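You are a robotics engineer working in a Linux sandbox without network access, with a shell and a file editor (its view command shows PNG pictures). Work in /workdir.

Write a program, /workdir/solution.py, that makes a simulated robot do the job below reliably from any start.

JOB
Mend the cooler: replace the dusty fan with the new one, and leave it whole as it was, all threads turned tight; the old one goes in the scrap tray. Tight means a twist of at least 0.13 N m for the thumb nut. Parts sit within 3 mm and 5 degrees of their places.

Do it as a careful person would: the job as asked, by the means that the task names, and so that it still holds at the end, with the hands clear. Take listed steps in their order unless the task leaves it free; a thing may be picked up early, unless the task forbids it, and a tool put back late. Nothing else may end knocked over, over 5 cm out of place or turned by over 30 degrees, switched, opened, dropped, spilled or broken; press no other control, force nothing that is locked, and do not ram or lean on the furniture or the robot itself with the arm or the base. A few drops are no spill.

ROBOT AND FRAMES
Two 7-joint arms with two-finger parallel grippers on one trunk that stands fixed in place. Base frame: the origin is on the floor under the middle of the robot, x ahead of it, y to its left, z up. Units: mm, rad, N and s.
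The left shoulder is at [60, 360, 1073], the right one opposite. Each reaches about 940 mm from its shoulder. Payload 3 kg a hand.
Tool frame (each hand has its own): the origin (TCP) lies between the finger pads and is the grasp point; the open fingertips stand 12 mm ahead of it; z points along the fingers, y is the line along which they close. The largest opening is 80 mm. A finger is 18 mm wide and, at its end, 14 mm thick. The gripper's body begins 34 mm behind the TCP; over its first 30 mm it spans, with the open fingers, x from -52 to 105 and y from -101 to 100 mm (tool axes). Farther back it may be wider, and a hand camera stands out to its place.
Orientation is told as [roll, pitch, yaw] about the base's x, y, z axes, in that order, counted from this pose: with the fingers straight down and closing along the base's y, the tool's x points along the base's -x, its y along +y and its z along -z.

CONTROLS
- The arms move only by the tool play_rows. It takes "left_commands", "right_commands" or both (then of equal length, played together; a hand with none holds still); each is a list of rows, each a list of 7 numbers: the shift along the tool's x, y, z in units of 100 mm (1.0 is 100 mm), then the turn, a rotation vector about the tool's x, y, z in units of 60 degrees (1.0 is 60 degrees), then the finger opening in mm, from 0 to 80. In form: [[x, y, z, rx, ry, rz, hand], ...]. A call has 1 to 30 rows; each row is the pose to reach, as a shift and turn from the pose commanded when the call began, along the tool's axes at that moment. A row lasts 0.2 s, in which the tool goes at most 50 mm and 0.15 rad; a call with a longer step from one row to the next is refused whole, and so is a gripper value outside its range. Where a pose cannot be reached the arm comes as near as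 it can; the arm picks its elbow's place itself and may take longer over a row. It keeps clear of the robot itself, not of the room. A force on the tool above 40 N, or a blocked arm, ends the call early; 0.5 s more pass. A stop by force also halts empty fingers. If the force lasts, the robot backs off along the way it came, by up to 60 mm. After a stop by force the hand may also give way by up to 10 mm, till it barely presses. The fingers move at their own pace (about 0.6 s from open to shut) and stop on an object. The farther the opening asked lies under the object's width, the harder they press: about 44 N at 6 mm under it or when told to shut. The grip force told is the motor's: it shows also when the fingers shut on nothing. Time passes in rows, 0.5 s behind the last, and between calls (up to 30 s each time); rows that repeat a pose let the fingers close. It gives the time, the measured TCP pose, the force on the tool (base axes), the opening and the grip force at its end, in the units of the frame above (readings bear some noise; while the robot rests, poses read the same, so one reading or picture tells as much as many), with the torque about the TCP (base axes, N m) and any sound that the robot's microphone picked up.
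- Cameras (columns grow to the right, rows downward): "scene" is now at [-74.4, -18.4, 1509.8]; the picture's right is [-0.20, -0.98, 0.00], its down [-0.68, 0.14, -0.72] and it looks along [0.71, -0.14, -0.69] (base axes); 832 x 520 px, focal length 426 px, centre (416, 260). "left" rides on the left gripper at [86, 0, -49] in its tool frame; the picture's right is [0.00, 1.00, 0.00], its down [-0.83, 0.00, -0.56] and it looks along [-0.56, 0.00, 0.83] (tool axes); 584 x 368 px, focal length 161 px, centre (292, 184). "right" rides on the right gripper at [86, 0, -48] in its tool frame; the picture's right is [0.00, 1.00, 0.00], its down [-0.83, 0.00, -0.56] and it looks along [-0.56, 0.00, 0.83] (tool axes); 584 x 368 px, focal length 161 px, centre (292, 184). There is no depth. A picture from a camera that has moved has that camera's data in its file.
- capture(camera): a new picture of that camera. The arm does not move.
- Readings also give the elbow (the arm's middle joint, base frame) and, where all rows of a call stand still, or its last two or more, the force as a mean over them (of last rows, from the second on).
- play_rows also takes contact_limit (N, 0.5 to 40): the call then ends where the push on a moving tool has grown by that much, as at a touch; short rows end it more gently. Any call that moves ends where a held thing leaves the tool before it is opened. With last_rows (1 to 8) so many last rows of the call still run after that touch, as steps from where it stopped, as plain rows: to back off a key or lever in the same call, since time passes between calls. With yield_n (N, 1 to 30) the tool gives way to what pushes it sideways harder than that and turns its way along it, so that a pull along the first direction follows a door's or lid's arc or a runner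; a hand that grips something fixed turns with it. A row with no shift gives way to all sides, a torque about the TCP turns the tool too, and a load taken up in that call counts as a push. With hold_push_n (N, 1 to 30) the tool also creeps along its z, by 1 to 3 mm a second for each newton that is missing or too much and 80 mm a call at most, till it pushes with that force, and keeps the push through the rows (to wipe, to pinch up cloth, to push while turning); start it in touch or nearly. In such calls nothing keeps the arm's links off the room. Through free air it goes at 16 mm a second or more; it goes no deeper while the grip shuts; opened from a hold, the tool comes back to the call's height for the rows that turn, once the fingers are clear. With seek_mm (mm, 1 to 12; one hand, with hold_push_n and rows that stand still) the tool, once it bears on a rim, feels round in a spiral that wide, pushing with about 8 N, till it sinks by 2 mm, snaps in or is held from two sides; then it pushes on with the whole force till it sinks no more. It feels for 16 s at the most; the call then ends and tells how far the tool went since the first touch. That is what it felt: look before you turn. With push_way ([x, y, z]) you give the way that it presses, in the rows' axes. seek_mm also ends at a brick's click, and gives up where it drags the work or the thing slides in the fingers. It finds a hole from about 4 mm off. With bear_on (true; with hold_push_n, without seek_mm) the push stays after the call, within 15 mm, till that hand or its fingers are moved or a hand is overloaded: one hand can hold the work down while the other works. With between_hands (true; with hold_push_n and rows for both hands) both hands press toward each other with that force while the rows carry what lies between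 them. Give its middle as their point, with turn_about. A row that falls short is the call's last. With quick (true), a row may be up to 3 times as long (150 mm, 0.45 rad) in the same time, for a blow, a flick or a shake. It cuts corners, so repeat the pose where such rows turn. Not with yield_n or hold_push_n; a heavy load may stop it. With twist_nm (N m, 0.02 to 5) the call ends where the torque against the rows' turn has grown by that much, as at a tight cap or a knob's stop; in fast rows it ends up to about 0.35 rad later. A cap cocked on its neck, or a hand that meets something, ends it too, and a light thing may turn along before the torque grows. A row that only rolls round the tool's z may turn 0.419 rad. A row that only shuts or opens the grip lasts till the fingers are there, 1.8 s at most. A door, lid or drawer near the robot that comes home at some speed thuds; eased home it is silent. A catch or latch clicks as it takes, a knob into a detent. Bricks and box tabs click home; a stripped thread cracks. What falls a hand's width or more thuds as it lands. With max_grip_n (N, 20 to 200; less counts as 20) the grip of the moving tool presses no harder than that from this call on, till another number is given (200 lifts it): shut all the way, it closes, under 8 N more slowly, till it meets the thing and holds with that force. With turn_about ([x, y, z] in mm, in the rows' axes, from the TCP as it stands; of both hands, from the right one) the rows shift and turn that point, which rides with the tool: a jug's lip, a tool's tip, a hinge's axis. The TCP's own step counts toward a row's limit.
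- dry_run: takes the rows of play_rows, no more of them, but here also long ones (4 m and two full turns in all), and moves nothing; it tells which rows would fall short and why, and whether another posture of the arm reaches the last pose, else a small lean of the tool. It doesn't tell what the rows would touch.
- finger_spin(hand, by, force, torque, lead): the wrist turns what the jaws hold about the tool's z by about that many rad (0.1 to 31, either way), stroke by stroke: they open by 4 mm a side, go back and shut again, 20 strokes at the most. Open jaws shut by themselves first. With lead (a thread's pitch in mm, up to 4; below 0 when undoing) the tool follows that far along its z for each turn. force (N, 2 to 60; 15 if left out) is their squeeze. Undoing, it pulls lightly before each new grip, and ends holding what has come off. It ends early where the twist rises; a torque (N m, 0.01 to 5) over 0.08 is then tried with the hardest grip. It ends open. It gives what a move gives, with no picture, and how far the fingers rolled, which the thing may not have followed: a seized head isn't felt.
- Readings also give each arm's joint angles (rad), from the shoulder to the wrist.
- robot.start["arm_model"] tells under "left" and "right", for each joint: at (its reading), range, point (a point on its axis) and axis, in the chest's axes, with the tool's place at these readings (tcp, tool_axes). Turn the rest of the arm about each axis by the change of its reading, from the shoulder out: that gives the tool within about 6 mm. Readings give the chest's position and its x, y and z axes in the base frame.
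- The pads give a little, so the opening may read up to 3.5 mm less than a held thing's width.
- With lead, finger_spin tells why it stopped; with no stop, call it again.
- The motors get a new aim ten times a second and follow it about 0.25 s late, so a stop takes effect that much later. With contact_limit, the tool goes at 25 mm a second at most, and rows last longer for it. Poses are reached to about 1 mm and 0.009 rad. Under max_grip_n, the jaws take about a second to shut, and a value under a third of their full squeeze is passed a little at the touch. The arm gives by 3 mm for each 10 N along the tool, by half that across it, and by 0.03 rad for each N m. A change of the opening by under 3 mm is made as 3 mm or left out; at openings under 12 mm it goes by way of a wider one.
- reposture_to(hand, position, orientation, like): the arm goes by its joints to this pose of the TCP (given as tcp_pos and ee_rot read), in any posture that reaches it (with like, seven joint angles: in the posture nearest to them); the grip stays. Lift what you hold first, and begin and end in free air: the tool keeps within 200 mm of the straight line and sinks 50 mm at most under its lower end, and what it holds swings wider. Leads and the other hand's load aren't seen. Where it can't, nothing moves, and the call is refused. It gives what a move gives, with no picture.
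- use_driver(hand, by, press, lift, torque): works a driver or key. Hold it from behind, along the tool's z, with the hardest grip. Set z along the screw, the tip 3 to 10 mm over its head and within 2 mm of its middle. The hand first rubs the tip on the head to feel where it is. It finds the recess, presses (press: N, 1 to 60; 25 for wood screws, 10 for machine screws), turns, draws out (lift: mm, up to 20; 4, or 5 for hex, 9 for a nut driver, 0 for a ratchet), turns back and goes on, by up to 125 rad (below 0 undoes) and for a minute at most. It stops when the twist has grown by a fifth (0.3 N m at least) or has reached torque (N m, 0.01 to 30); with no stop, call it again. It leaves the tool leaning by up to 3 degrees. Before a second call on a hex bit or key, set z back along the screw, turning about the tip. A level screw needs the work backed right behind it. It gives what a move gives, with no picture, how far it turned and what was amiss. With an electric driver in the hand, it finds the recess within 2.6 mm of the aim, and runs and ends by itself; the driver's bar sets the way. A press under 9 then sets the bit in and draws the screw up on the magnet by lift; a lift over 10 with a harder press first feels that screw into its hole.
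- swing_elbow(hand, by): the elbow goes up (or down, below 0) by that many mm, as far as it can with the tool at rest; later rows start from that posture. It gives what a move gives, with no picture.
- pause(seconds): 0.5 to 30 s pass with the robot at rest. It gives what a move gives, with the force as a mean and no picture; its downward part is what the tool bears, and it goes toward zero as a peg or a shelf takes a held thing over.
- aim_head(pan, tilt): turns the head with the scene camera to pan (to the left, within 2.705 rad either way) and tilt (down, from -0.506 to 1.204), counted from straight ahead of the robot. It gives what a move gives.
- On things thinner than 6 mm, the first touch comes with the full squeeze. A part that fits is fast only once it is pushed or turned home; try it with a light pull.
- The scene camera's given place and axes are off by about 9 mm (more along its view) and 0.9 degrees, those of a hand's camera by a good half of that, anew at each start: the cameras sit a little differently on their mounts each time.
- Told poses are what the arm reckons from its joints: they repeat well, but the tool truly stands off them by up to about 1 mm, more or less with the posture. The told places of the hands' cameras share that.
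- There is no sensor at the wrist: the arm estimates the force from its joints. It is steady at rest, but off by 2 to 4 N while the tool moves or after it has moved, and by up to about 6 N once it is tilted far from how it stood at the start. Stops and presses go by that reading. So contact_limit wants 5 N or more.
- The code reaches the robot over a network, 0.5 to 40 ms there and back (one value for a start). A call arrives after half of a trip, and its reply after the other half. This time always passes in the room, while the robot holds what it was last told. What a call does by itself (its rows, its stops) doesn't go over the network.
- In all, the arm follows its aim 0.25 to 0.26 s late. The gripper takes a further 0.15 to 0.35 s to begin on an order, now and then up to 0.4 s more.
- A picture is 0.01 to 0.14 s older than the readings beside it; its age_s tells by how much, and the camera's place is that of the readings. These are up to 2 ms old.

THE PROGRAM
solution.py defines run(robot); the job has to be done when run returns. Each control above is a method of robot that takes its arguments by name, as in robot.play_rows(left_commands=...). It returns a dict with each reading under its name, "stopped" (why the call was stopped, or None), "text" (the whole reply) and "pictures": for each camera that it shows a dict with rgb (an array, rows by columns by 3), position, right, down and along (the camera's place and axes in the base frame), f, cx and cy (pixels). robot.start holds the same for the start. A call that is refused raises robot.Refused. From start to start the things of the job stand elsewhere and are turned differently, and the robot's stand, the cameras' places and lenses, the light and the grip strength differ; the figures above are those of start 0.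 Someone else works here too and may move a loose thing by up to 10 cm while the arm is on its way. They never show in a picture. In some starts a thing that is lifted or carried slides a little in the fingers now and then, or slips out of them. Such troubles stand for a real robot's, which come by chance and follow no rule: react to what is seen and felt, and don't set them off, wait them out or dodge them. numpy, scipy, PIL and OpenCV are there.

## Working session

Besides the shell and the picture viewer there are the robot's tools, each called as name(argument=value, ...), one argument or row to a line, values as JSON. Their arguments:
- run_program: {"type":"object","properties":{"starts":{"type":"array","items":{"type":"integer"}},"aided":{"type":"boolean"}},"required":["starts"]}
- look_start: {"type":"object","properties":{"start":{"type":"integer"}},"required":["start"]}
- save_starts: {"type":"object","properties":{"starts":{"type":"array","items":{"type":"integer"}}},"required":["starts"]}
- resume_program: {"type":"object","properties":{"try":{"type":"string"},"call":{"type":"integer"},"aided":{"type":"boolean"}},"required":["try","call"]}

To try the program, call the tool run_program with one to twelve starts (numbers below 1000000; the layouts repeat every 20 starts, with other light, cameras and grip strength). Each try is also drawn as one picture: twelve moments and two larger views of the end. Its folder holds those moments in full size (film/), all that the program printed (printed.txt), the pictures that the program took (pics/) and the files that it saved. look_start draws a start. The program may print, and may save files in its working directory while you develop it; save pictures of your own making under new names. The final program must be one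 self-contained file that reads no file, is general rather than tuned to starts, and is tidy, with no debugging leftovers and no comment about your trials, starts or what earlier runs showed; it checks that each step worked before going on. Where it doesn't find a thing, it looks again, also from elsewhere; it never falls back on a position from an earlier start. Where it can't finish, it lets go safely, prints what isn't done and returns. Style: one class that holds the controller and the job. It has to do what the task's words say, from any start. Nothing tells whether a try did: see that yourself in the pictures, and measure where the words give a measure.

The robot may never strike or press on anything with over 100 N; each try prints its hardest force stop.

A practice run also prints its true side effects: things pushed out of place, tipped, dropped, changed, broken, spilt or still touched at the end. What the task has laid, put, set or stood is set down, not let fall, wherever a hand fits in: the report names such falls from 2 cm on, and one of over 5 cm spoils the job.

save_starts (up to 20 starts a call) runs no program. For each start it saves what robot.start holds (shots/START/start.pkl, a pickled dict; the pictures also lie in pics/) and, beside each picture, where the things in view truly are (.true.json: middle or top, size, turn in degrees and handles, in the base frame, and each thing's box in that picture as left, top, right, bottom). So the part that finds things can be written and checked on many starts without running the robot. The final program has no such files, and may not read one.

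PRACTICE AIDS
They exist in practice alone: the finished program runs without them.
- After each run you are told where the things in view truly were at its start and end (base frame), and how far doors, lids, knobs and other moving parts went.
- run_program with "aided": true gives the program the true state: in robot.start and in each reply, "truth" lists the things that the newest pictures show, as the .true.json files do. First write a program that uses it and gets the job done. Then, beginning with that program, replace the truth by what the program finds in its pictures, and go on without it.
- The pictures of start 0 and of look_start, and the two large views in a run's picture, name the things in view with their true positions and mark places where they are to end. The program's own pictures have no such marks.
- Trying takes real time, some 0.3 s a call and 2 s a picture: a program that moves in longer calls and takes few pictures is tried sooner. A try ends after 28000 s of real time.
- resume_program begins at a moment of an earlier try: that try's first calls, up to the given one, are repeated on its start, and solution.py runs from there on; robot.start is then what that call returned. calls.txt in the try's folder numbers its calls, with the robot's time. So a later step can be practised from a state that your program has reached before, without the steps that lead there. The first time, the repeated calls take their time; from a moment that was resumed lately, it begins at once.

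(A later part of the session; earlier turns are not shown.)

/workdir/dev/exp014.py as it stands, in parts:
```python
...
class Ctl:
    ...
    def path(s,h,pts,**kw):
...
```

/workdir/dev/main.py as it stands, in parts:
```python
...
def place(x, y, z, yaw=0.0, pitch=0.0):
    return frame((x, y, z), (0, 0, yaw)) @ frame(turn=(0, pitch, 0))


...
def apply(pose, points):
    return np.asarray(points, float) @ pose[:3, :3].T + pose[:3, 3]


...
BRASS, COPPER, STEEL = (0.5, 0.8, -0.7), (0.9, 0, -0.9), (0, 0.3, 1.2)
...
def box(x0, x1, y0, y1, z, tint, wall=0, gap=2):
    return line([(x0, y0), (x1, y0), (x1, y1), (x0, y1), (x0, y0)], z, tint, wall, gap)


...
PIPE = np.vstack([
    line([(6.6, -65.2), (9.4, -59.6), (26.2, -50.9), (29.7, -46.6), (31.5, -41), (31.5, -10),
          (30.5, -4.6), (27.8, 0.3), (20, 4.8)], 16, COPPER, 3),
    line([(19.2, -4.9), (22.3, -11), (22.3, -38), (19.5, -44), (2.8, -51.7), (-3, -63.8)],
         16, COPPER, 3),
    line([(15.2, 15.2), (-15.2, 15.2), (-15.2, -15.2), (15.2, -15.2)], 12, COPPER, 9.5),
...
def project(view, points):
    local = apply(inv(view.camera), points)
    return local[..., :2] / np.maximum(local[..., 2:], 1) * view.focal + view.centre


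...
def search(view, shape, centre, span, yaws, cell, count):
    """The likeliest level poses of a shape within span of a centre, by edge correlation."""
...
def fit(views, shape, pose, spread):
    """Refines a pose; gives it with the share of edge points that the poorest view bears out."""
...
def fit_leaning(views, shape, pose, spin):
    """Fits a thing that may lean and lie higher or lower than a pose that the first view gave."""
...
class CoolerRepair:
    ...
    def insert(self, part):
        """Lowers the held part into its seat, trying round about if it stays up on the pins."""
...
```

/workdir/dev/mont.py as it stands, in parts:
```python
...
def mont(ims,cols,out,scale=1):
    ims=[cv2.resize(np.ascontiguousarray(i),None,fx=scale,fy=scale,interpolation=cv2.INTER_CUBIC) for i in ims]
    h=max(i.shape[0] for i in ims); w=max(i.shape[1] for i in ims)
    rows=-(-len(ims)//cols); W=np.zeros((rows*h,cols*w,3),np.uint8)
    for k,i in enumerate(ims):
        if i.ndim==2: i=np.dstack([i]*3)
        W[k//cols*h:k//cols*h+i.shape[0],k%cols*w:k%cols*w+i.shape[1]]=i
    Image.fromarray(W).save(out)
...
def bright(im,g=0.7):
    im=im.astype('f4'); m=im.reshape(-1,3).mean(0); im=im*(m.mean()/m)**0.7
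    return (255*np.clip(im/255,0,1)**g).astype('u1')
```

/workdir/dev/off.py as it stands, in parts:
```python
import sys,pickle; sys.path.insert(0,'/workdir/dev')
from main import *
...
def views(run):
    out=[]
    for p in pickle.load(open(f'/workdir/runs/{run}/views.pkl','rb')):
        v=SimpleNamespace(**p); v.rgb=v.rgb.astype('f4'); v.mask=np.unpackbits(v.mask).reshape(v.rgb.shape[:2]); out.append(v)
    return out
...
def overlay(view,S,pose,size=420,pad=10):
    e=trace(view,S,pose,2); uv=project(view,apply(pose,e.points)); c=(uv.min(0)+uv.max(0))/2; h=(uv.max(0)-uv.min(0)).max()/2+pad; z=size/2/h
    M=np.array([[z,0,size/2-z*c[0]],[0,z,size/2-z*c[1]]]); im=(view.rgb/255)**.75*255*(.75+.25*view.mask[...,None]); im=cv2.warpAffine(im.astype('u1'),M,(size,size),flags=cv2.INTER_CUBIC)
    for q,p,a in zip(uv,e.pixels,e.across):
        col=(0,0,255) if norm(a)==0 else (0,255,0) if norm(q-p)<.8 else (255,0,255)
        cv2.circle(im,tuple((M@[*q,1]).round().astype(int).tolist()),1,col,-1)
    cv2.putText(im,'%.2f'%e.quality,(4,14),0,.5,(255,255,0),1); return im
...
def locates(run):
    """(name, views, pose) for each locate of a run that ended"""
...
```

run_program(
  starts=[1,4,5,7,10,11,14,18],
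  aided=true,
)

```text
start 1: the program ran to its end; ended at 903 s after 525 calls; force stops 1, the hardest at 51 N; side effects: none; picture: runs/029_start1/film.png
truly, at the start (base frame, mm): new fan middle [463.0, 60.0, 746.0], turned -150.0 degrees; copper heat pipe middle [548.0, -131.0, 762.0], turned -90.0 degrees; clamp bar middle [540.0, -78.0, 777.0], turned -90.0 degrees; thumb nut middle [540.0, -48.0, 781.0], turned -90.0 degrees; thumb nut middle [540.0, -108.0, 781.0], turned -90.0 degrees; dusty fan middle [504.0, -172.0, 760.0], turned -90.0 degrees; scrap tray top [547.0, -345.0, 744.0], turned -90.0 degrees; scrap tray middle [547.0, -345.0, 751.0], turned -90.0 degrees; leaflet middle [766.0, -172.0, 873.0], turned -88.0 degrees; rubber foot middle [407.0, 265.0, 746.0], turned -95.0 degrees; rubber foot middle [467.0, 265.0, 746.0], turned -81.0 degrees; plug block middle [537.0, 265.0, 750.0], turned -82.0 degrees; battery cover middle [487.0, 345.0, 750.0], turned 2.0 degrees
truly, at the end (base frame, mm): new fan middle [463.0, 60.0, 746.0], turned -150.0 degrees; copper heat pipe middle [510.0, -136.0, 773.0], turned -98.0 degrees; clamp bar middle [486.0, -87.0, 760.0], turned -95.0 degrees; thumb nut middle [561.0, 32.0, 746.0], turned 77.0 degrees; thumb nut middle [381.0, -108.0, 746.0], turned 92.0 degrees; dusty fan middle [504.0, -172.0, 760.0], turned -90.0 degrees; scrap tray top [547.0, -345.0, 744.0], turned -90.0 degrees; scrap tray middle [547.0, -345.0, 751.0], turned -90.0 degrees; battery cell middle [395.0, 450.0, 753.0], turned -180.0 degrees; battery cover middle [487.0, 345.0, 750.0], turned 2.0 degrees; rubber foot middle [407.0, 265.0, 746.0], turned -95.0 degrees; protection board middle [442.0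, 550.0, 753.0], turned -90.0 degrees; leaflet middle [766.0, -172.0, 873.0], turned -88.0 degrees; rubber foot middle [467.0, 265.0, 746.0], turned -81.0 degrees; cell holder middle [403.0, 550.0, 745.0], turned -90.0 degrees; plug block middle [537.0, 265.0, 750.0], turned -82.0 degrees

start 4: the program ran to its end; ended at 723 s after 471 calls; force stops 0; side effects: none; picture: runs/029_start4/film.png
truly, at the start (base frame, mm): new fan middle [542.0, 84.0, 746.0], turned 156.0 degrees; copper heat pipe middle [548.0, -131.0, 762.0], turned -90.0 degrees; clamp bar middle [540.0, -78.0, 777.0], turned -90.0 degrees; thumb nut middle [540.0, -48.0, 781.0], turned -90.0 degrees; thumb nut middle [540.0, -108.0, 781.0], turned -90.0 degrees; dusty fan middle [504.0, -172.0, 760.0], turned -90.0 degrees; scrap tray top [547.0, -345.0, 744.0], turned -90.0 degrees; plug block middle [537.0, 265.0, 750.0], turned -82.0 degrees; rubber foot middle [467.0, 265.0, 746.0], turned -81.0 degrees; rubber foot middle [407.0, 265.0, 746.0], turned -95.0 degrees; battery cover middle [487.0, 345.0, 750.0], turned 2.0 degrees; scrap tray middle [547.0, -345.0, 751.0], turned -90.0 degrees; battery cell middle [395.0, 450.0, 753.0], turned 180.0 degrees; leaflet middle [819.0, -125.0, 873.0], turned -84.0 degrees
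truly, at the end (base frame, mm): new fan middle [542.0, 84.0, 746.0], turned 156.0 degrees; copper heat pipe middle [516.0, -137.0, 772.0], turned -87.0 degrees; clamp bar middle [391.0, -98.0, 746.0], turned -88.0 degrees; thumb nut middle [451.0, 32.0, 746.0], turned 66.0 degrees; thumb nut middle [639.0, -198.0, 746.0], turned 82.0 degrees; dusty fan middle [504.0, -172.0, 760.0], turned -90.0 degrees; scrap tray top [547.0, -345.0, 744.0], turned -90.0 degrees; scrap tray middle [547.0, -345.0, 751.0], turned -90.0 degrees; battery cell middle [395.0, 450.0, 753.0], turned 180.0 degrees; battery cover middle [487.0, 345.0, 750.0], turned 2.0 degrees; rubber foot middle [407.0, 265.0, 746.0], turned -95.0 degrees; protection board middle [442.0, 550.0, 753.0], turned -90.0 degrees; rubber foot middle [467.0, 265.0, 746.0], turned -81.0 degrees; cell holder middle [403.0, 550.0, 745.0], turned -90.0 degrees; plug block middle [537.0, 265.0, 750.0], turned -82.0 degrees; leaflet middle [819.0, -125.0, 873.0], turned -84.0 degrees

start 5: the program ran to its end; ended at 905 s after 619 calls; force stops 0; side effects: none; picture: runs/029_start5/film.png
truly, at the start (base frame, mm): new fan middle [553.0, 84.0, 746.0], turned -162.0 degrees; copper heat pipe middle [598.0, -181.0, 762.0], turned -90.0 degrees; clamp bar middle [590.0, -128.0, 777.0], turned -90.0 degrees; thumb nut middle [590.0, -98.0, 781.0], turned -90.0 degrees; thumb nut middle [590.0, -158.0, 781.0], turned -90.0 degrees; dusty fan middle [554.0, -222.0, 760.0], turned -90.0 degrees; scrap tray top [597.0, -395.0, 744.0], turned -90.0 degrees; scrap tray middle [597.0, -395.0, 751.0], turned -90.0 degrees; plug block middle [587.0, 215.0, 750.0], turned -82.0 degrees; rubber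 foot middle [517.0, 215.0, 746.0], turned -81.0 degrees; rubber foot middle [457.0, 215.0, 746.0], turned -95.0 degrees; battery cover middle [537.0, 295.0, 750.0], turned 2.0 degrees; leaflet middle [885.0, -173.0, 873.0], turned -85.0 degrees
truly, at the end (base frame, mm): new fan middle [553.0, 84.0, 746.0], turned -162.0 degrees; copper heat pipe middle [529.0, -187.0, 762.0], turned -108.0 degrees; clamp bar middle [440.0, -137.0, 746.0], turned -60.0 degrees; thumb nut middle [590.0, -17.0, 746.0], turned 81.0 degrees; thumb nut middle [700.0, -198.0, 746.0], turned 75.0 degrees; dusty fan middle [430.0, -268.0, 746.0], turned -92.0 degrees; scrap tray top [597.0, -395.0, 744.0], turned -90.0 degrees; battery cell middle [445.0, 400.0, 753.0], turned 180.0 degrees; scrap tray middle [597.0, -395.0, 751.0], turned -90.0 degrees; protection board middle [492.0, 500.0, 753.0], turned -90.0 degrees; cell holder middle [453.0, 500.0, 745.0], turned -90.0 degrees; battery cover middle [537.0, 295.0, 750.0], turned 2.0 degrees; rubber foot middle [457.0, 215.0, 746.0], turned -95.0 degrees; rubber foot middle [517.0, 215.0, 746.0], turned -81.0 degrees; plug block middle [587.0, 215.0, 750.0], turned -82.0 degrees

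start 7: the program ran to its end; ended at 1168 s after 836 calls; force stops 0; side effects: none; picture: runs/029_start7/film.png
truly, at the start (base frame, mm): new fan middle [583.0, 162.0, 746.0], turned -35.0 degrees; copper heat pipe middle [548.0, -131.0, 762.0], turned -90.0 degrees; clamp bar middle [540.0, -78.0, 777.0], turned -90.0 degrees; thumb nut middle [540.0, -48.0, 781.0], turned -90.0 degrees; thumb nut middle [540.0, -108.0, 781.0], turned -90.0 degrees; dusty fan middle [504.0, -172.0, 760.0], turned -90.0 degrees; scrap tray top [547.0, -345.0, 744.0], turned -90.0 degrees; scrap tray middle [547.0, -345.0, 751.0], turned -90.0 degrees; plug block middle [537.0, 265.0, 750.0], turned -82.0 degrees; rubber foot middle [467.0, 265.0, 746.0], turned -81.0 degrees; battery cover middle [487.0, 345.0, 750.0], turned 2.0 degrees; leaflet middle [758.0, -242.0, 873.0], turned -98.0 degrees; rubber foot middle [407.0, 265.0, 746.0], turned -95.0 degrees
truly, at the end (base frame, mm): new fan middle [583.0, 162.0, 746.0], turned -35.0 degrees; copper heat pipe middle [367.0, -50.0, 748.0], turned -92.0 degrees; clamp bar middle [513.0, -102.0, 759.0], turned -107.0 degrees; thumb nut middle [539.0, 32.0, 746.0], turned 75.0 degrees; thumb nut middle [470.0, 33.0, 746.0], turned 77.0 degrees; dusty fan middle [504.0, -172.0, 760.0], turned -90.0 degrees; scrap tray top [547.0, -345.0, 744.0], turned -90.0 degrees; scrap tray middle [547.0, -345.0, 751.0], turned -90.0 degrees; battery cell middle [395.0, 450.0, 753.0], turned -180.0 degrees; leaflet middle [758.0, -242.0, 873.0], turned -98.0 degrees; battery cover middle [487.0, 345.0, 750.0], turned 2.0 degrees; rubber foot middle [407.0, 265.0, 746.0], turned -95.0 degrees; protection board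 middle [442.0, 550.0, 753.0], turned -90.0 degrees; rubber foot middle [467.0, 265.0, 746.0], turned -81.0 degrees; cell holder middle [403.0, 550.0, 745.0], turned -90.0 degrees; plug block middle [537.0, 265.0, 750.0], turned -82.0 degrees

start 10: the program ran to its end; ended at 1065 s after 682 calls; force stops 0; side effects: none; picture: runs/029_start10/film.png
truly, at the start (base frame, mm): new fan middle [637.0, -15.0, 746.0], turned 100.0 degrees; copper heat pipe middle [698.0, -231.0, 762.0], turned -90.0 degrees; clamp bar middle [690.0, -178.0, 777.0], turned -90.0 degrees; thumb nut middle [690.0, -148.0, 781.0], turned -90.0 degrees; thumb nut middle [690.0, -208.0, 781.0], turned -90.0 degrees; dusty fan middle [654.0, -272.0, 760.0], turned -90.0 degrees; scrap tray top [697.0, -445.0, 744.0], turned -90.0 degrees; rubber foot middle [557.0, 165.0, 746.0], turned -95.0 degrees; rubber foot middle [617.0, 165.0, 746.0], turned -81.0 degrees; scrap tray middle [697.0, -445.0, 751.0], turned -90.0 degrees; battery cover middle [637.0, 245.0, 750.0], turned 2.0 degrees; plug block middle [687.0, 165.0, 750.0], turned -82.0 degrees
truly, at the end (base frame, mm): new fan middle [637.0, -15.0, 746.0], turned 100.0 degrees; copper heat pipe middle [578.0, -243.0, 749.0], turned -97.0 degrees; clamp bar middle [650.0, -185.0, 760.0], turned -1.0 degrees; thumb nut middle [691.0, -77.0, 746.0], turned -16.0 degrees; thumb nut middle [530.0, -208.0, 746.0], turned -34.0 degrees; dusty fan middle [639.0, -268.0, 767.0], turned -90.0 degrees; scrap tray top [697.0, -445.0, 744.0], turned -90.0 degrees; battery cell middle [545.0, 350.0, 753.0], turned -180.0 degrees; cell holder middle [553.0, 450.0, 745.0], turned -90.0 degrees; protection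 board middle [592.0, 450.0, 753.0], turned -90.0 degrees; scrap tray middle [697.0, -445.0, 751.0], turned -90.0 degrees; battery cover middle [637.0, 245.0, 750.0], turned 2.0 degrees; rubber foot middle [557.0, 165.0, 746.0], turned -95.0 degrees

start 11: the program ran to its end; ended at 993 s after 649 calls; force stops 0; side effects: none; picture: runs/029_start11/film.png
truly, at the start (base frame, mm): new fan middle [505.0, 151.0, 746.0], turned -31.0 degrees; copper heat pipe middle [598.0, -131.0, 762.0], turned -90.0 degrees; clamp bar middle [590.0, -78.0, 777.0], turned -90.0 degrees; thumb nut middle [590.0, -48.0, 781.0], turned -90.0 degrees; thumb nut middle [590.0, -108.0, 781.0], turned -90.0 degrees; dusty fan middle [554.0, -172.0, 760.0], turned -90.0 degrees; scrap tray top [597.0, -345.0, 744.0], turned -90.0 degrees; scrap tray middle [597.0, -345.0, 751.0], turned -90.0 degrees; rubber foot middle [517.0, 265.0, 746.0], turned -81.0 degrees; plug block middle [587.0, 265.0, 750.0], turned -82.0 degrees; rubber foot middle [457.0, 265.0, 746.0], turned -95.0 degrees; battery cover middle [537.0, 345.0, 750.0], turned 2.0 degrees; leaflet middle [819.0, -84.0, 873.0], turned -99.0 degrees; battery cell middle [445.0, 450.0, 753.0], turned -180.0 degrees
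truly, at the end (base frame, mm): new fan middle [505.0, 151.0, 746.0], turned -31.0 degrees; copper heat pipe middle [507.0, -135.0, 758.0], turned -124.0 degrees; clamp bar middle [452.0, -100.0, 745.0], turned -85.0 degrees; thumb nut middle [610.0, 33.0, 746.0], turned 89.0 degrees; thumb nut middle [539.0, 33.0, 746.0], turned 86.0 degrees; dusty fan middle [470.0, -309.0, 746.0], turned -104.0 degrees; scrap tray top [597.0, -345.0, 744.0], turned -90.0 degrees; scrap tray middle [597.0, -345.0, 751.0], turned -90.0 degrees; battery cell middle [445.0, 450.0, 753.0], turned -180.0 degrees; battery cover middle [537.0, 345.0, 750.0], turned 2.0 degrees; rubber foot middle [457.0, 265.0, 746.0], turned -95.0 degrees; protection board middle [492.0, 550.0, 753.0], turned -90.0 degrees; cell holder middle [453.0, 550.0, 745.0], turned -90.0 degrees; rubber foot middle [517.0, 265.0, 746.0], turned -81.0 degrees; plug block middle [587.0, 265.0, 750.0], turned -82.0 degrees; leaflet middle [819.0, -84.0, 873.0], turned -99.0 degrees

start 14: the program ran to its end; ended at 873 s after 543 calls; force stops 0; side effects: none; picture: runs/029_start14/film.png
truly, at the start (base frame, mm): new fan middle [334.0, -219.0, 746.0], turned 15.0 degrees; copper heat pipe middle [498.0, -131.0, 762.0], turned -90.0 degrees; clamp bar middle [490.0, -78.0, 777.0], turned -90.0 degrees; thumb nut middle [490.0, -48.0, 781.0], turned -90.0 degrees; thumb nut middle [490.0, -108.0, 781.0], turned -90.0 degrees; dusty fan middle [454.0, -172.0, 760.0], turned -90.0 degrees; scrap tray top [497.0, -345.0, 744.0], turned -90.0 degrees; scrap tray middle [497.0, -345.0, 751.0], turned -90.0 degrees; leaflet middle [756.0, -68.0, 873.0], turned -94.0 degrees; plug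 block middle [487.0, 265.0, 750.0], turned -82.0 degrees; rubber foot middle [417.0, 265.0, 746.0], turned -81.0 degrees; rubber foot middle [357.0, 265.0, 746.0], turned -95.0 degrees; battery cover middle [437.0, 345.0, 750.0], turned 2.0 degrees
truly, at the end (base frame, mm): new fan middle [334.0, -219.0, 746.0], turned 15.0 degrees; copper heat pipe middle [387.0, -142.0, 749.0], turned -89.0 degrees; clamp bar middle [450.0, -95.0, 759.0], turned -70.0 degrees; thumb nut middle [490.0, 33.0, 746.0], turned -39.0 degrees; thumb nut middle [330.0, -108.0, 746.0], turned -64.0 degrees; dusty fan middle [455.0, -172.0, 760.0], turned -90.0 degrees; scrap tray top [497.0, -345.0, 744.0], turned -90.0 degrees; scrap tray middle [497.0, -345.0, 751.0], turned -90.0 degrees; battery cover middle [437.0, 345.0, 750.0], turned 2.0 degrees; battery cell middle [345.0, 450.0, 753.0], turned -180.0 degrees; protection board middle [392.0, 550.0, 753.0], turned -90.0 degrees; rubber foot middle [417.0, 265.0, 746.0], turned -81.0 degrees; rubber foot middle [357.0, 265.0, 746.0], turned -95.0 degrees; plug block middle [487.0, 265.0, 750.0], turned -82.0 degrees; cell holder middle [353.0, 550.0, 745.0], turned -90.0 degrees; leaflet middle [756.0, -68.0, 873.0], turned -94.0 degrees

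start 18: the program ran to its end; ended at 781 s after 540 calls; force stops 0; side effects: none; picture: runs/029_start18/film.png
truly, at the start (base frame, mm): new fan middle [525.0, 8.0, 746.0], turned -138.0 degrees; copper heat pipe middle [548.0, -181.0, 762.0], turned -90.0 degrees; clamp bar middle [540.0, -128.0, 777.0], turned -90.0 degrees; thumb nut middle [540.0, -98.0, 781.0], turned -90.0 degrees; thumb nut middle [540.0, -158.0, 781.0], turned -90.0 degrees; dusty fan middle [504.0, -222.0, 760.0], turned -90.0 degrees; scrap tray top [547.0, -395.0, 744.0], turned -90.0 degrees; scrap tray middle [547.0, -395.0, 751.0], turned -90.0 degrees; rubber foot middle [407.0, 215.0, 746.0], turned -95.0 degrees; rubber foot middle [467.0, 215.0, 746.0], turned -81.0 degrees; plug block middle [537.0, 215.0, 750.0], turned -82.0 degrees; battery cover middle [487.0, 295.0, 750.0], turned 2.0 degrees
truly, at the end (base frame, mm): new fan middle [525.0, 8.0, 746.0], turned -138.0 degrees; copper heat pipe middle [435.0, -192.0, 749.0], turned -91.0 degrees; clamp bar middle [379.0, -67.0, 746.0], turned -103.0 degrees; thumb nut middle [630.0, -28.0, 746.0], turned 86.0 degrees; thumb nut middle [380.0, -157.0, 746.0], turned 79.0 degrees; dusty fan middle [411.0, 42.0, 746.0], turned -97.0 degrees; scrap tray top [547.0, -395.0, 744.0], turned -90.0 degrees; scrap tray middle [547.0, -395.0, 751.0], turned -90.0 degrees; battery cell middle [395.0, 400.0, 753.0], turned -180.0 degrees; protection board middle [442.0, 500.0, 753.0], turned -90.0 degrees; cell holder middle [403.0, 500.0, 745.0], turned -90.0 degrees; battery cover middle [487.0, 295.0, 750.0], turned 2.0 degrees; rubber foot middle [407.0, 215.0, 746.0], turned -95.0 degrees;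 rubber foot middle [467.0, 215.0, 746.0], turned -81.0 degrees; leaflet middle [804.0, -143.0, 873.0], turned -99.0 degrees; plug block middle [537.0, 215.0, 750.0], turned -82.0 degrees
```

```bash
cd /workdir && cat > dev/ld.py <<'EOF'
import sys,re
for run in sys.argv[1:]:
    print('==',run); out=''; on=False
    for l in open(f'/workdir/runs/{run}/log.txt'):
        l=l.strip().replace('np.float64','')
        if l.startswith('!! DROP'): print(out) if on else 0; out=l[8:].split('|')[0].replace('clamp ','').replace('heat ','').replace('dusty ','')+') '; on=True
        elif l.startswith('!! LANDED'):
            t=re.search(r'\(\[(\S+), (\S+), (\S+)\], (\S+), (\S+?)\)',l); out+='-> (%.0f %.0f %.0f yaw %.0f TILT %.0f) '%tuple(map(float,t.groups())) if t else '-> ? '
        elif l.startswith('extra'): out+='#'+l.split()[1]+' '
        elif l.startswith('!! short') or l.startswith('!! route') or 'left the tool' in l or 'sound' in l: pass
        elif l.startswith('!!'): out+=l[:(70 if 'call' in l or 'FAIL' in l else 22)]+'; '
        elif l.startswith('< hunt'): out+='H '
        elif l.startswith('< drag'): out+='DRAG '
        elif l.startswith('< examine') and 'nut' not in l: out+='E'+l.split(')')[-1]+' '
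        elif l.startswith('< locate'): out+='L '
        elif l.startswith('< pick True'): out+='P '
        elif 'False' in l: out+=l.split()[1][:5]+'F '
        elif 'Error' in l: out+=l
    print(out)
EOF
python dev/ld.py $(ls runs | grep ^029) | cut -c1-260
```

```text
== 029_start1
bar (-42.5 -10.3 53.0 ) -> (-53 -9 18 yaw -9 TILT 117) #30 #31 #32 L checkF pickF H H H H H H H H H H !! FAIL the clamp bar could not be measured; L P 
pipe (-42.3 -9.7 53.3 ) -> (-19 -58 34 yaw -4 TILT 20) H L checkF pickF L reachF pickF L checkF pickF L reachF pickF L checkF pickF L !! call 438 stopped in row 1 (right hand): the force on the tool passe; pickF !! FAIL no pick; H H !! FAIL the dusty fan is no
== 029_start10
bar (-49.6 -11.9 45.0 ) -> (-45 -20 20 yaw 82 TILT 120) #30 #31 #32 H L reachF pickF H H H H L reachF pickF H H H H H H H H H H !! FAIL the clamp bar could not be measured; L P 
pipe (-56.6 -13.2 53.3 ) -> (-33 -69 33 yaw -5 TILT 4) H L P 
pipe (-69.1 -21.2 45.3 ) -> (-109 -67 10 yaw -7 TILT 10) H L checkF pickF L reachF pickF L checkF pickF L reachF pickF L checkF pickF L reachF pickF !! FAIL no pick; L P 
fan (-76.0 -77.7 37.0 ) -> (-51 -91 26 yaw 0 TILT 15) H H H !! FAIL the dusty fan is not in sight; 
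== 029_start11
bar (-56.7 -13.6 37.0 ) -> (-47 -12 24 yaw 6 TILT 3) H L P 
bar (-88.6 -22.0 36.7 ) -> (-137 -21 6 yaw 5 TILT 108) #37 #38 #39 H H H H H H !! FAIL the clamp bar is not in sight; L P 
pipe (0.2 -0.3 53.5 ) -> (9 -52 23 yaw 0 TILT 0) L P 
pipe (-70.9 -16.6 49.7 ) -> (-61 -61 24 yaw -29 TILT 2) H L P 
pipe (-43.2 -11.6 53.4 ) -> (-79 -58 19 yaw -36 TILT 10) L reachF pickF L reachF pickF L reachF pickF L reachF pickF L reachF pickF L reachF pickF !! FAIL no pick; L P 
fan (-62.9 -83.4 49.2 ) -> (-39 -88 27 yaw 1 TILT 13) H L pickF L P 
fan (-45.5 -80.1 49.1 ) -> (-28 -87 21 yaw -14 TILT 0) H L P 
fan (-54.8 -79.6 49.1 ) -> (-30 -86 21 yaw -14 TILT 0) H L P L 
== 029_start14
bar (-85.0 -20.3 37.0 ) -> (-57 -17 20 yaw -9 TILT 108) #30 #31 #32 H H H H H H H H !! FAIL the clamp bar is not in sight; L P 
pipe (-85.0 -20.0 37.4 ) -> (-78 -71 23 yaw -7 TILT 9) H L checkF pickF H L checkF pickF L reachF pickF L reachF pickF L reachF pickF L reachF pickF !! FAIL no pick; L reachF pickF L reachF pickF L reachF pickF L reachF pickF L reachF pickF L reachF pickF !! F
== 029_start18
bar (-56.8 -13.4 37.0 ) -> (-33 -12 20 yaw -17 TILT 0) H L P 
bar (-60.9 -17.0 40.0 ) -> (-40 -13 23 yaw -22 TILT 3) H L P 
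bar (-40.5 -11.9 53.4 ) -> (-36 -15 20 yaw -18 TILT 0) H L P 
bar (-76.9 -21.8 37.0 ) -> (-70 -21 24 yaw -14 TILT 0) H L P L L P 
pipe (-85.1 -20.2 37.3 ) -> (-72 -71 23 yaw -11 TILT 1) H L P 
pipe (-84.2 -19.5 39.0 ) -> (-101 -66 11 yaw -1 TILT 11) L checkF pickF L reachF pickF L checkF pickF L reachF pickF L reachF pickF L reachF pickF !! FAIL no pick; L P 
fan (-116.6 -61.6 37.0 ) -> (-130 -56 16 yaw -15 TILT 19) L P 
fan (-149.3 -47.0 33.2 ) -> (-143 -52 19 yaw -9 TILT 0) H L P 
fan (-161.4 -43.6 26.3 ) -> (-149 -49 19 yaw -7 TILT 0) H L P L 
== 029_start4
bar (-42.6 -10.5 53.0 ) -> (-27 -7 20 yaw 0 TILT 0) H L P 
bar (-84.1 -20.2 37.0 ) -> (-69 -16 24 yaw 0 TILT 0) H L P 
bar (-81.7 -19.4 37.1 ) -> (-69 -17 24 yaw 0 TILT 0) H L P 
bar (-81.9 -19.4 37.0 ) -> (-70 -16 24 yaw 2 TILT 0) H L P L L P 
pipe (-56.4 -12.9 53.3 ) -> (-28 -59 32 yaw 0 TILT 10) H L reachF pickF L reachF pickF L reachF pickF L pickF L pickF L reachF pickF !! FAIL no pick; L reachF pickF L reachF pickF L reachF pickF L reachF pickF L reachF pickF L reachF pickF !! FAIL no pick; 
== 029_start5
bar (-49.6 -12.2 45.0 ) -> (-40 -7 22 yaw 0 TILT 0) H L P 
bar (-66.0 -14.6 37.1 ) -> (-43 -8 24 yaw 32 TILT 5) H L P 
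bar (-57.0 -12.5 53.5 ) -> (-40 -8 22 yaw 29 TILT 0) H L P 
bar (-38.8 -9.3 53.0 ) -> (-40 -9 22 yaw 29 TILT 0) L P L L P 
pipe (0.3 0.1 53.6 ) -> (8 -52 24 yaw 0 TILT 0) L P 
pipe (-64.0 -15.4 45.6 ) -> (-67 -56 24 yaw -18 TILT 10) L checkF pickF H L reachF pickF L checkF pickF L reachF pickF L checkF pickF L reachF pickF !! FAIL no pick; L P 
fan (-103.3 -67.1 41.2 ) -> (-123 -62 24 yaw -9 TILT 25) H L pickF L P 
fan (-147.9 -51.1 40.4 ) -> (-138 -64 10 yaw 7 TILT 5) H L reachF pickF L reachF pickF L P 
fan (-159.5 -48.2 41.3 ) -> (-160 -53 10 yaw -2 TILT 4) L P L 
== 029_start7
bar (-70.4 -17.5 37.0 ) -> (-55 -11 23 yaw -1 TILT 3) H L P 
bar (-80.7 -18.7 36.7 ) -> (-62 -16 24 yaw -13 TILT 8) H L P 
bar (-76.1 -20.7 36.7 ) -> (-39 -18 19 yaw 2 TILT 108) #47 #48 #49 H H H H H H H H H H !! FAIL the clamp bar could not be measured; L P 
pipe (0.1 -0.1 53.4 ) -> (8 -52 23 yaw 2 TILT 10) L reachF pickF L reachF pickF L checkF pickF L checkF pickF L P 
pipe (0.8 1.4 53.7 ) -> (6 -54 25 yaw 3 TILT 3) L reachF pickF L reachF pickF L P 
pipe (-63.9 -14.8 45.6 ) -> (-72 -64 26 yaw -33 TILT 14) L checkF pickF L reachF pickF L reachF pickF L reachF pickF L reachF pickF L P 
pipe (-85.8 -21.6 37.8 ) -> (-100 -57 11 yaw -2 TILT 12) H L checkF pickF L reachF pickF L P L L reachF pickF L reachF pickF L reachF pickF L reachF pickF L reachF pickF L reachF pickF !! FAIL no pick; 
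```

```bash
cd /workdir && for r in 029_start18 029_start4 029_start11; do echo == $r; awk '/DROP heat/{buf=""} {buf=buf"\n"$0} /FAIL no pick/{print buf; exit}' runs/$r/log.txt | grep -E "LANDED|< locate|< reach_for|< check_hold|short|fit \[[0-9]+\] .*" | grep -v "^ *fit .* q 0.[0-9]* $" | sed 's/^ *//; s/, \[(\[.*//' | cut -c1-120 | head -17; done; grep -A2 "> check_hold heat" runs/029_start18/log.txt | tail -7 | cut -c1-120
```

```text
== 029_start18
!! LANDED heat pipe [([-100.7, -65.7, 11.0], -1.0, 11)]
< locate  ('(-105.5 -11.9 1.4 | 1.1 -12.3 -2.1)'
< reach_for True ('right', '(-85.7 -39.0 31.4 | 0.3 -0.9 88.1)')
< check_hold False (8.1, 50.2, '(-111.9 -11.9 6.6 | 0.9 0.3 -1.9)')
< locate  ('(-109.1 -11.6 1.5 | 0.1 -9.3 -1.8)'
< reach_for False ('right', '(-113.2 -105.4 38.2 | 0.0 -9.1 -1.7)')
< locate  ('(-108.9 -11.6 1.0 | 0.8 -10.5 -2.5)'
< reach_for True ('right', '(-87.9 -38.9 29.9 | 0.0 -0.7 87.7)')
< check_hold False (8.4, 50.0, '(-113.7 -11.5 5.4 | 0.7 0.0 -2.3)')
< locate  ('(-110.5 -11.1 -0.4 | 0.2 -4.4 -1.7)'
< reach_for False ('right', '(-112.3 -105.5 35.9 | 0.0 -4.3 -1.7)')
< locate  ('(-111.1 -11.2 0.5 | 0.6 -2.8 -1.5)'
< reach_for False ('right', '(-112.1 -105.8 39.8 | 0.0 -2.7 -1.6)')
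< locate  ('(-111.1 -10.9 0.3 | 1.1 -2.8 -1.3)'
< reach_for False ('right', '(-112.7 -105.8 41.9 | -0.0 -3.0 -1.4)')
== 029_start4
!! LANDED heat pipe [([-27.8, -58.8, 32.1], 0.0, 10)]
< locate  ('(-36.0 -8.4 14.6 | -9.1 -0.5 -0.2)'
< reach_for False ('right', '(-34.5 -98.2 66.7 | 0.3 -0.6 0.2)')
< locate  ('(-36.0 -8.1 14.5 | -9.4 -0.0 -0.1)'
< reach_for False ('right', '(-8.6 -30.9 60.6 | 0.1 9.3 90.0)')
< locate  ('(-35.8 -7.7 14.5 | -7.5 -0.4 0.7)'
< reach_for False ('right', '(-33.0 -99.0 63.1 | -0.3 -0.5 0.7)')
< locate  ('(-36.2 -8.1 14.5 | -8.8 -0.5 -0.2)'
< reach_for True ('right', '(-9.6 -30.4 43.3 | -0.1 8.7 90.1)')
!! short 372 (-9.7 -30.1 42.9 | -0.0 8.8 89.8) (-4.2 -30.3 43.3 | -0.1 8.5 90.1) [0.442, 0.513, 0.054, 2.182, -0.314, 0.
!! short 374 (-4.2 -30.3 73.3 | -0.0 8.5 90.1) (-9.4 -30.1 72.5 | 0.0 8.5 90.1) [0.431, 0.436, 0.075, 2.211, -0.293, 0.5
< locate  ('(-33.5 -8.2 14.3 | -8.9 -0.6 0.3)'
< reach_for True ('right', '(-5.9 -30.1 42.9 | 0.0 8.7 90.2)')
< locate  ('(-33.1 -8.5 14.5 | -9.3 0.4 0.8)'
< reach_for False ('right', '(-30.2 -97.9 69.7 | 0.1 0.3 0.8)')
== 029_start11
!! LANDED heat pipe [([-79.3, -58.4, 18.8], -36.0, 10)]
< locate  ('(-55.8 -11.4 18.9 | 9.0 4.1 -35.6)'
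< reach_for False ('right', '(-50.3 -51.3 53.6 | 0.0 -9.1 53.7)')
< locate  ('(-55.9 -11.3 18.7 | 9.2 5.0 -35.3)'
< reach_for False ('right', '(-50.0 -52.0 56.2 | 0.1 -9.3 53.7)')
< locate  ('(-55.9 -11.1 18.7 | 8.9 4.7 -35.4)'
< reach_for False ('right', '(-49.6 -51.0 56.1 | -0.3 -9.2 53.7)')
< locate  ('(-56.1 -11.4 18.5 | 8.4 5.3 -35.1)'
< reach_for False ('right', '(-109.3 -91.1 55.8 | 0.1 -5.4 144.7)')
< locate  ('(-55.7 -11.6 18.6 | 8.3 4.6 -35.1)'
< reach_for False ('right', '(-109.4 -91.7 55.4 | 0.3 -4.7 144.8)')
< locate  ('(-55.2 -11.4 18.9 | 8.8 4.2 -35.6)'
< reach_for False ('right', '(-49.1 -52.1 56.8 | 0.1 -9.0 53.9)')
   > check_hold heat pipe t=588
     fit [80] (-113.7 -14.5 6.6 | 0.9 0.2 1.2) q 0.31 
   < check_hold False (8.1, 50.2, '(-111.9 -11.9 6.6 | 0.9 0.3 -1.9)')
--
   > check_hold heat pipe t=618
     fit [85] (-116.0 -13.9 5.4 | 0.7 -0.0 0.8) q 0.33 
   < check_hold False (8.4, 50.0, '(-113.7 -11.5 5.4 | 0.7 0.0 -2.3)')
```

```bash
cd /workdir && cat > /tmp/v3.py <<'EOF'
import sys; sys.path.insert(0,'/workdir/dev')
from off import *
ims=[]
for run in ('029_start18','029_start4','029_start11','029_start14'):
    L=[l for l in locates(run) if l.name=='heat pipe']
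    l=L[-5]
    for v in l.views[:1]+[views(run)[l.ids[1]]]:
        im=overlay(v,PIPE,l.pose,400,25); cv2.putText(im,run[4:]+str(l.x),(4,30),0,.45,(255,255,0),1); ims.append(im)
mont(ims,4,'/workdir/v/pt.png')
EOF
python /tmp/v3.py
```

```text
(no output)
```

View /workdir/v/pt.png

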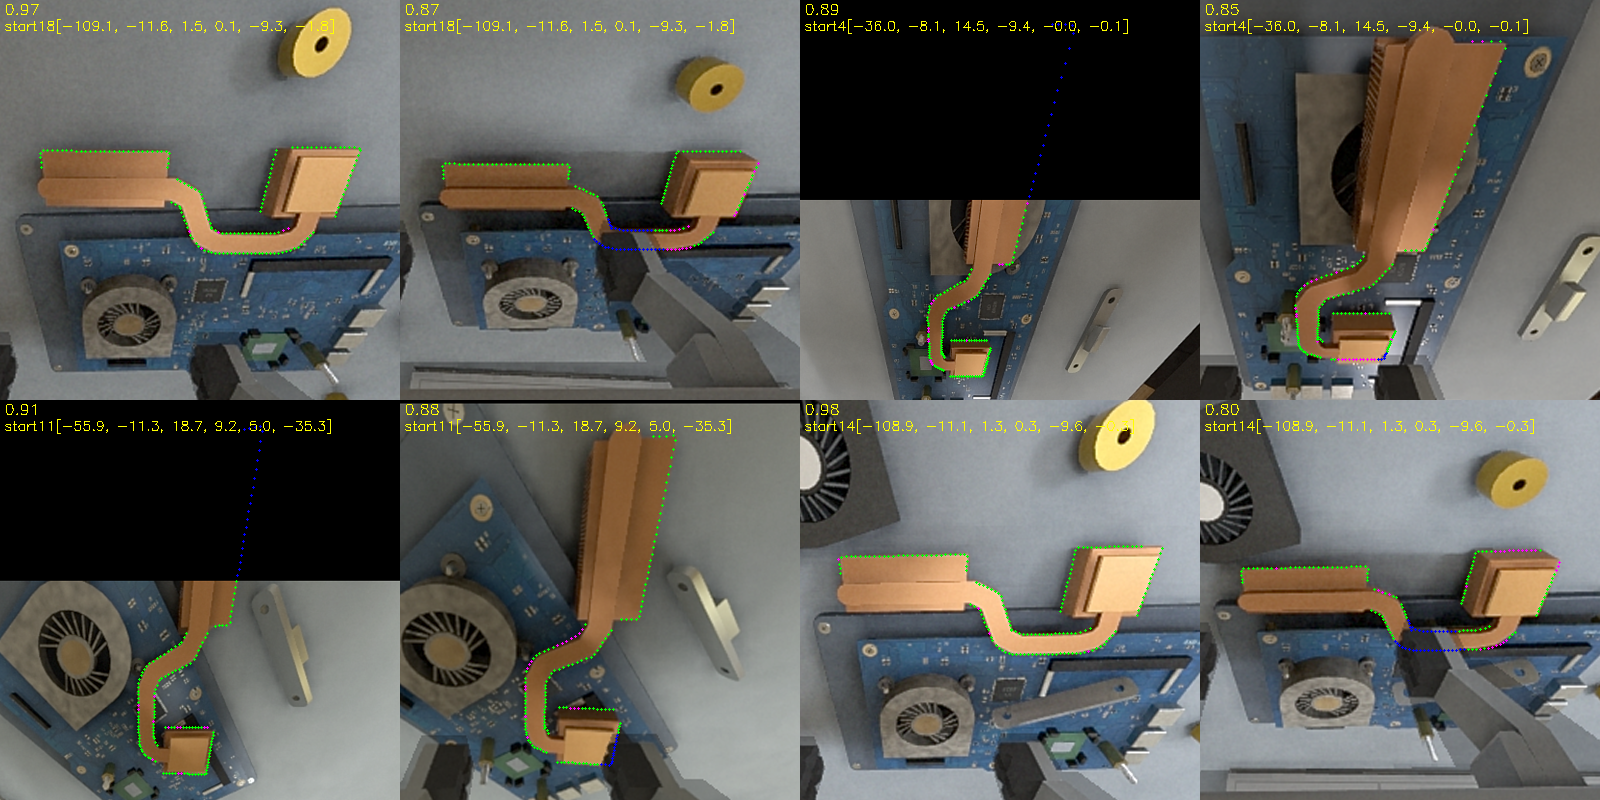

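```bash
cd /workdir && cat > /tmp/v4.py <<'EOF'
import sys; sys.path.insert(0,'/workdir/dev')
from off import *
ims=[]
for run,n in (('029_start1',30),('029_start10',30),('029_start11',37),('029_start14',30),('029_start7',47)):
    V=views(run); t=[t for t in V[n].truth if 'bar' in t['name']][0]
    for k in (n,n+1,n+2):
        v=V[k]; c=project(v,np.array(t['centre'])); z=2.6; M=np.array([[z,0,130-z*c[0]],[0,z,130-z*c[1]]])
        ims.append(cv2.warpAffine(bright(v.rgb.astype('u1')),M,(260,260),flags=cv2.INTER_CUBIC))
ims=[ims[3*j+i] for i in range(3) for j in range(5)]
mont(ims,5,'/workdir/v/bt.png')
EOF
python /tmp/v4.py
```

```text
(no output)
```

View /workdir/v/bt.png

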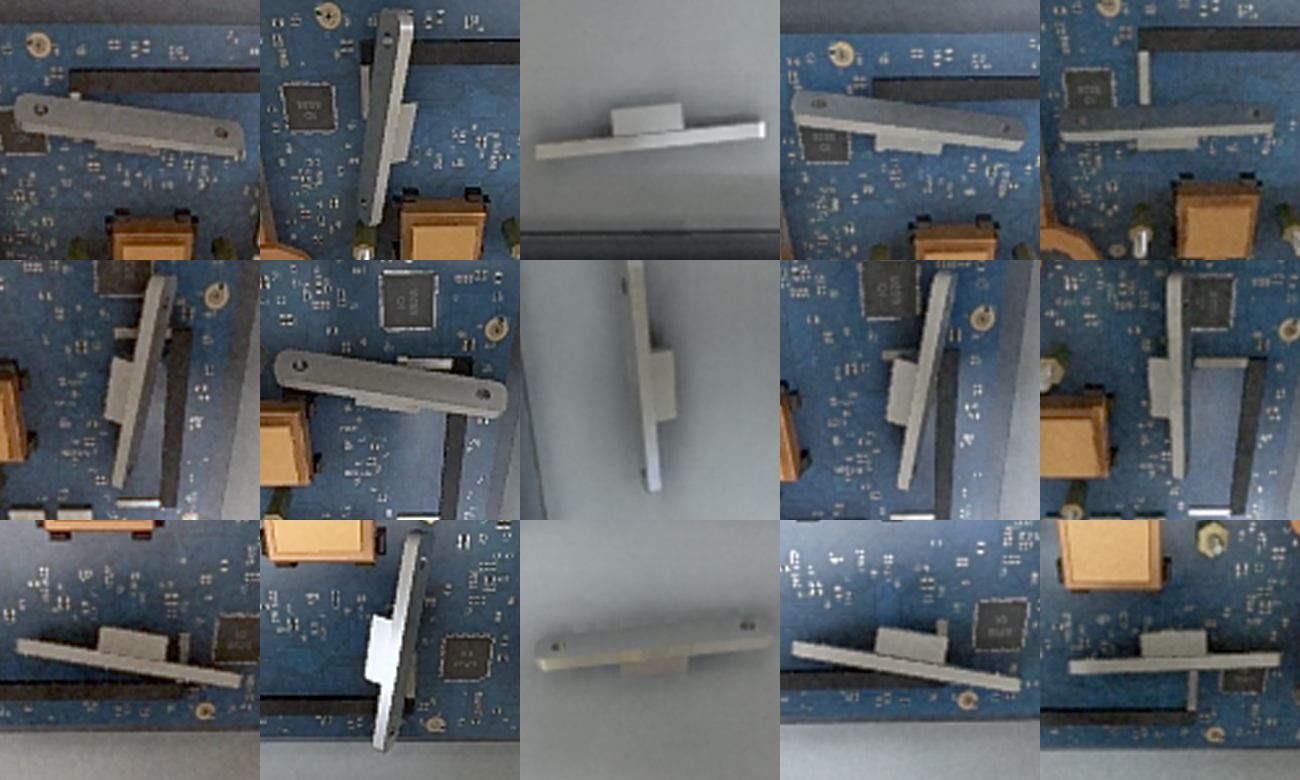

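```bash
cd /workdir && cat > /tmp/a8.py <<'EOF'
import sys,time; sys.path.insert(0,'/workdir/dev')
from off import *
BAR_B=[((-6.1,-37.5,0),(6.1,37.5,4)),((-3,-12,4),(3,12,13))]
PIPE_B=[((-15.2,-15.2,2.5),(15.2,15.2,12)),((-12,-12,12),(12,12,16)),((-13.4,-121.3,0),(7,-66.7,13)),((-3,-124,13),(6.6,-60,16)),((6.6,-60,13),(22.3,-44,16)),((22.3,-44,13),(31.5,-12,16))]
def rolled(blocks, roll, tint):
    bounds = [np.sort(apply(place(0, 0, 0, 0, roll), block), 0) for block in blocks]
    edges = np.vstack([box(*b[:, :2].T.ravel(), b[1, 2], tint, b[1, 2] - b[0, 2]) for b in bounds])
    beyond = edges[:, :2] + 1.5*edges[:, 3:5]
    return edges[~np.any([((beyond > b[0, :2]) & (beyond < b[1, :2])).all(1) for b in bounds], 0)]
if __name__=='__main__':
  ims=[]
  for run,n,m,key in (('029_start1',30,31,'bar'),('029_start10',30,31,'bar'),('029_start11',37,38,'bar'),('029_start14',30,31,'bar'),('029_start7',47,48,'bar'),('028_start17',40,36,'pipe')):
    V=views(run); t=[t for t in V[n].truth if key in t['name']][0]; B=V[n].board; c=np.array(t['centre']); print(run,c-B[:3,3],t['yaw']+90,t['tilt'])
    for a,b in ((n,m),(m,n))+(((n+2,m),) if key=='bar' else ()):
        t0=time.time(); finds=[]
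        for roll in ((pi/2,) if key=='bar' else (pi/2,-pi/2)):
            S=rolled(BAR_B if key=='bar' else PIPE_B,roll,STEEL if key=='bar' else COPPER)
            for z in (8,22) if key=='bar' else (15,30):
                for p in search(V[a],S,(c[0]+20,c[1]+30,B[2,3]+z),110,np.arange(57)*2*pi/57,1.5,2):
                    p,q=fit([V[a]],S,p,(5,5,.1,.1,.3,.1)); finds.append((q,p,roll,S))
        finds.sort(key=lambda f:-f[0])
        q,p,roll,S=finds[0]; p2,q2=fit_leaning([V[a],V[b]],S,p,.1); T=p2@place(0,0,0,0,roll); mid=apply(T,(0,0,6.5) if key=='bar' else (8.3,-53.2,8))
        print('  ',a,[(round(f[0],2),int(norm(apply(f[1],f[3][:,:3]).mean(0)[:2]-c[:2]))) for f in finds[:5]],'-> q %.2f'%q2,'err',mid-c,'tilt %.0f'%np.degrees(np.arccos(T[2,2])),'%.1fs'%(time.time()-t0))
        if a==n: ims+=[overlay(V[a],S,p2,260),overlay(V[b],S,p2,260)]
  mont(ims[::2]+ims[1::2],6,'/workdir/v/ts.png')
EOF
python /tmp/a8.py | sed 's/np.float64//g'
```

```text
029_start1 [-53.3   -8.92  18.43] -9.0 117
   30 [((0.88), 9), ((0.81), 3), ((0.65), 32), ((0.27), 4)] -> q 0.52 err [-0.26  8.41 -4.15] tilt 39 0.6s
   31 [((0.84), 4), ((0.84), 2), ((0.75), 15), ((0.72), 14)] -> q 0.61 err [-7.31  0.29  5.79] tilt 62 0.5s
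   32 [((0.94), 6), ((0.93), 1), ((0.83), 11), ((0.83), 5)] -> q 0.53 err [ -8.08  -0.16 -18.34] tilt 106 0.5s
029_start10 [-45.15 -19.8   20.05] 82.0 120
   30 [((0.74), 6), ((0.74), 4), ((0.66), 39), ((0.61), 18)] -> q 0.82 err [-0.56  0.51  0.1 ] tilt 120 0.5s
   31 [((0.53), 6), ((0.52), 18), ((0.47), 17), ((0.47), 3)] -> q 0.51 err [ 1.76 -1.49 -0.47] tilt 120 0.5s
   32 [((0.81), 5), ((0.77), 11), ((0.75), 1), ((0.38), 15)] -> q 0.80 err [-2.39  3.06 -6.75] tilt 96 0.5s
029_start11 [-137.25  -21.38    5.76] 5.0 108
   37 [((0.94), 1), ((0.75), 82), ((0.7), 66), ((0.43), 64)] -> q 0.45 err [-1.21  0.09 -0.39] tilt 108 0.5s
   38 [((0.73), 57), ((0.73), 59), ((0.64), 71), ((0.6), 65)] -> q 0.66 err [58.08 23.78 12.84] tilt 88 0.5s
   39 [((0.64), 57), ((0.64), 60), ((0.52), 58), ((0.51), 63)] -> q 0.53 err [59.23 17.66  4.39] tilt 68 0.5s
029_start14 [-57.   -16.87  20.38] -9.0 108
   30 [((0.82), 1), ((0.75), 9), ((0.66), 6), ((0.26), 29)] -> q 0.74 err [-0.21 -0.62  0.97] tilt 109 0.5s
   31 [((0.92), 5), ((0.84), 1), ((0.76), 5), ((0.62), 12)] -> q 0.74 err [-0.22 -0.62  0.99] tilt 109 0.5s
   32 [((0.95), 2), ((0.78), 8), ((0.76), 13), ((0.69), 29)] -> q 0.70 err [-0.38 -0.62  1.58] tilt 111 0.5s
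029_start7 [-39.1  -18.18  18.89] 2.0 108
   47 [((0.73), 12), ((0.69), 5), ((0.69), 54), ((0.59), 2)] -> q 0.38 err [ 15.7   11.98 -22.78] tilt 67 0.5s
   48 [((0.86), 2), ((0.75), 4), ((0.74), 15), ((0.74), 7)] -> q 0.47 err [ 2.26 -0.92 -4.34] tilt 95 0.6s
   49 [((0.95), 2), ((0.8), 7), ((0.76), 8), ((0.72), 13)] -> q 0.60 err [ 0.28 -1.9   0.61] tilt 112 0.6s
028_start17 [ 31.26 -55.23  20.48] -4.0 74
   40 [((0.53), 2), ((0.5), 6), ((0.48), 2), ((0.47), 2), ((0.45), 2)] -> q 0.56 err [-0.31  0.4  -4.11] tilt 76 3.4s
   36 [((0.55), 5), ((0.53), 15), ((0.5), 2), ((0.44), 25), ((0.38), 10)] -> q 0.17 err [ 1.09 -0.75 -3.35] tilt 97 3.3s
```

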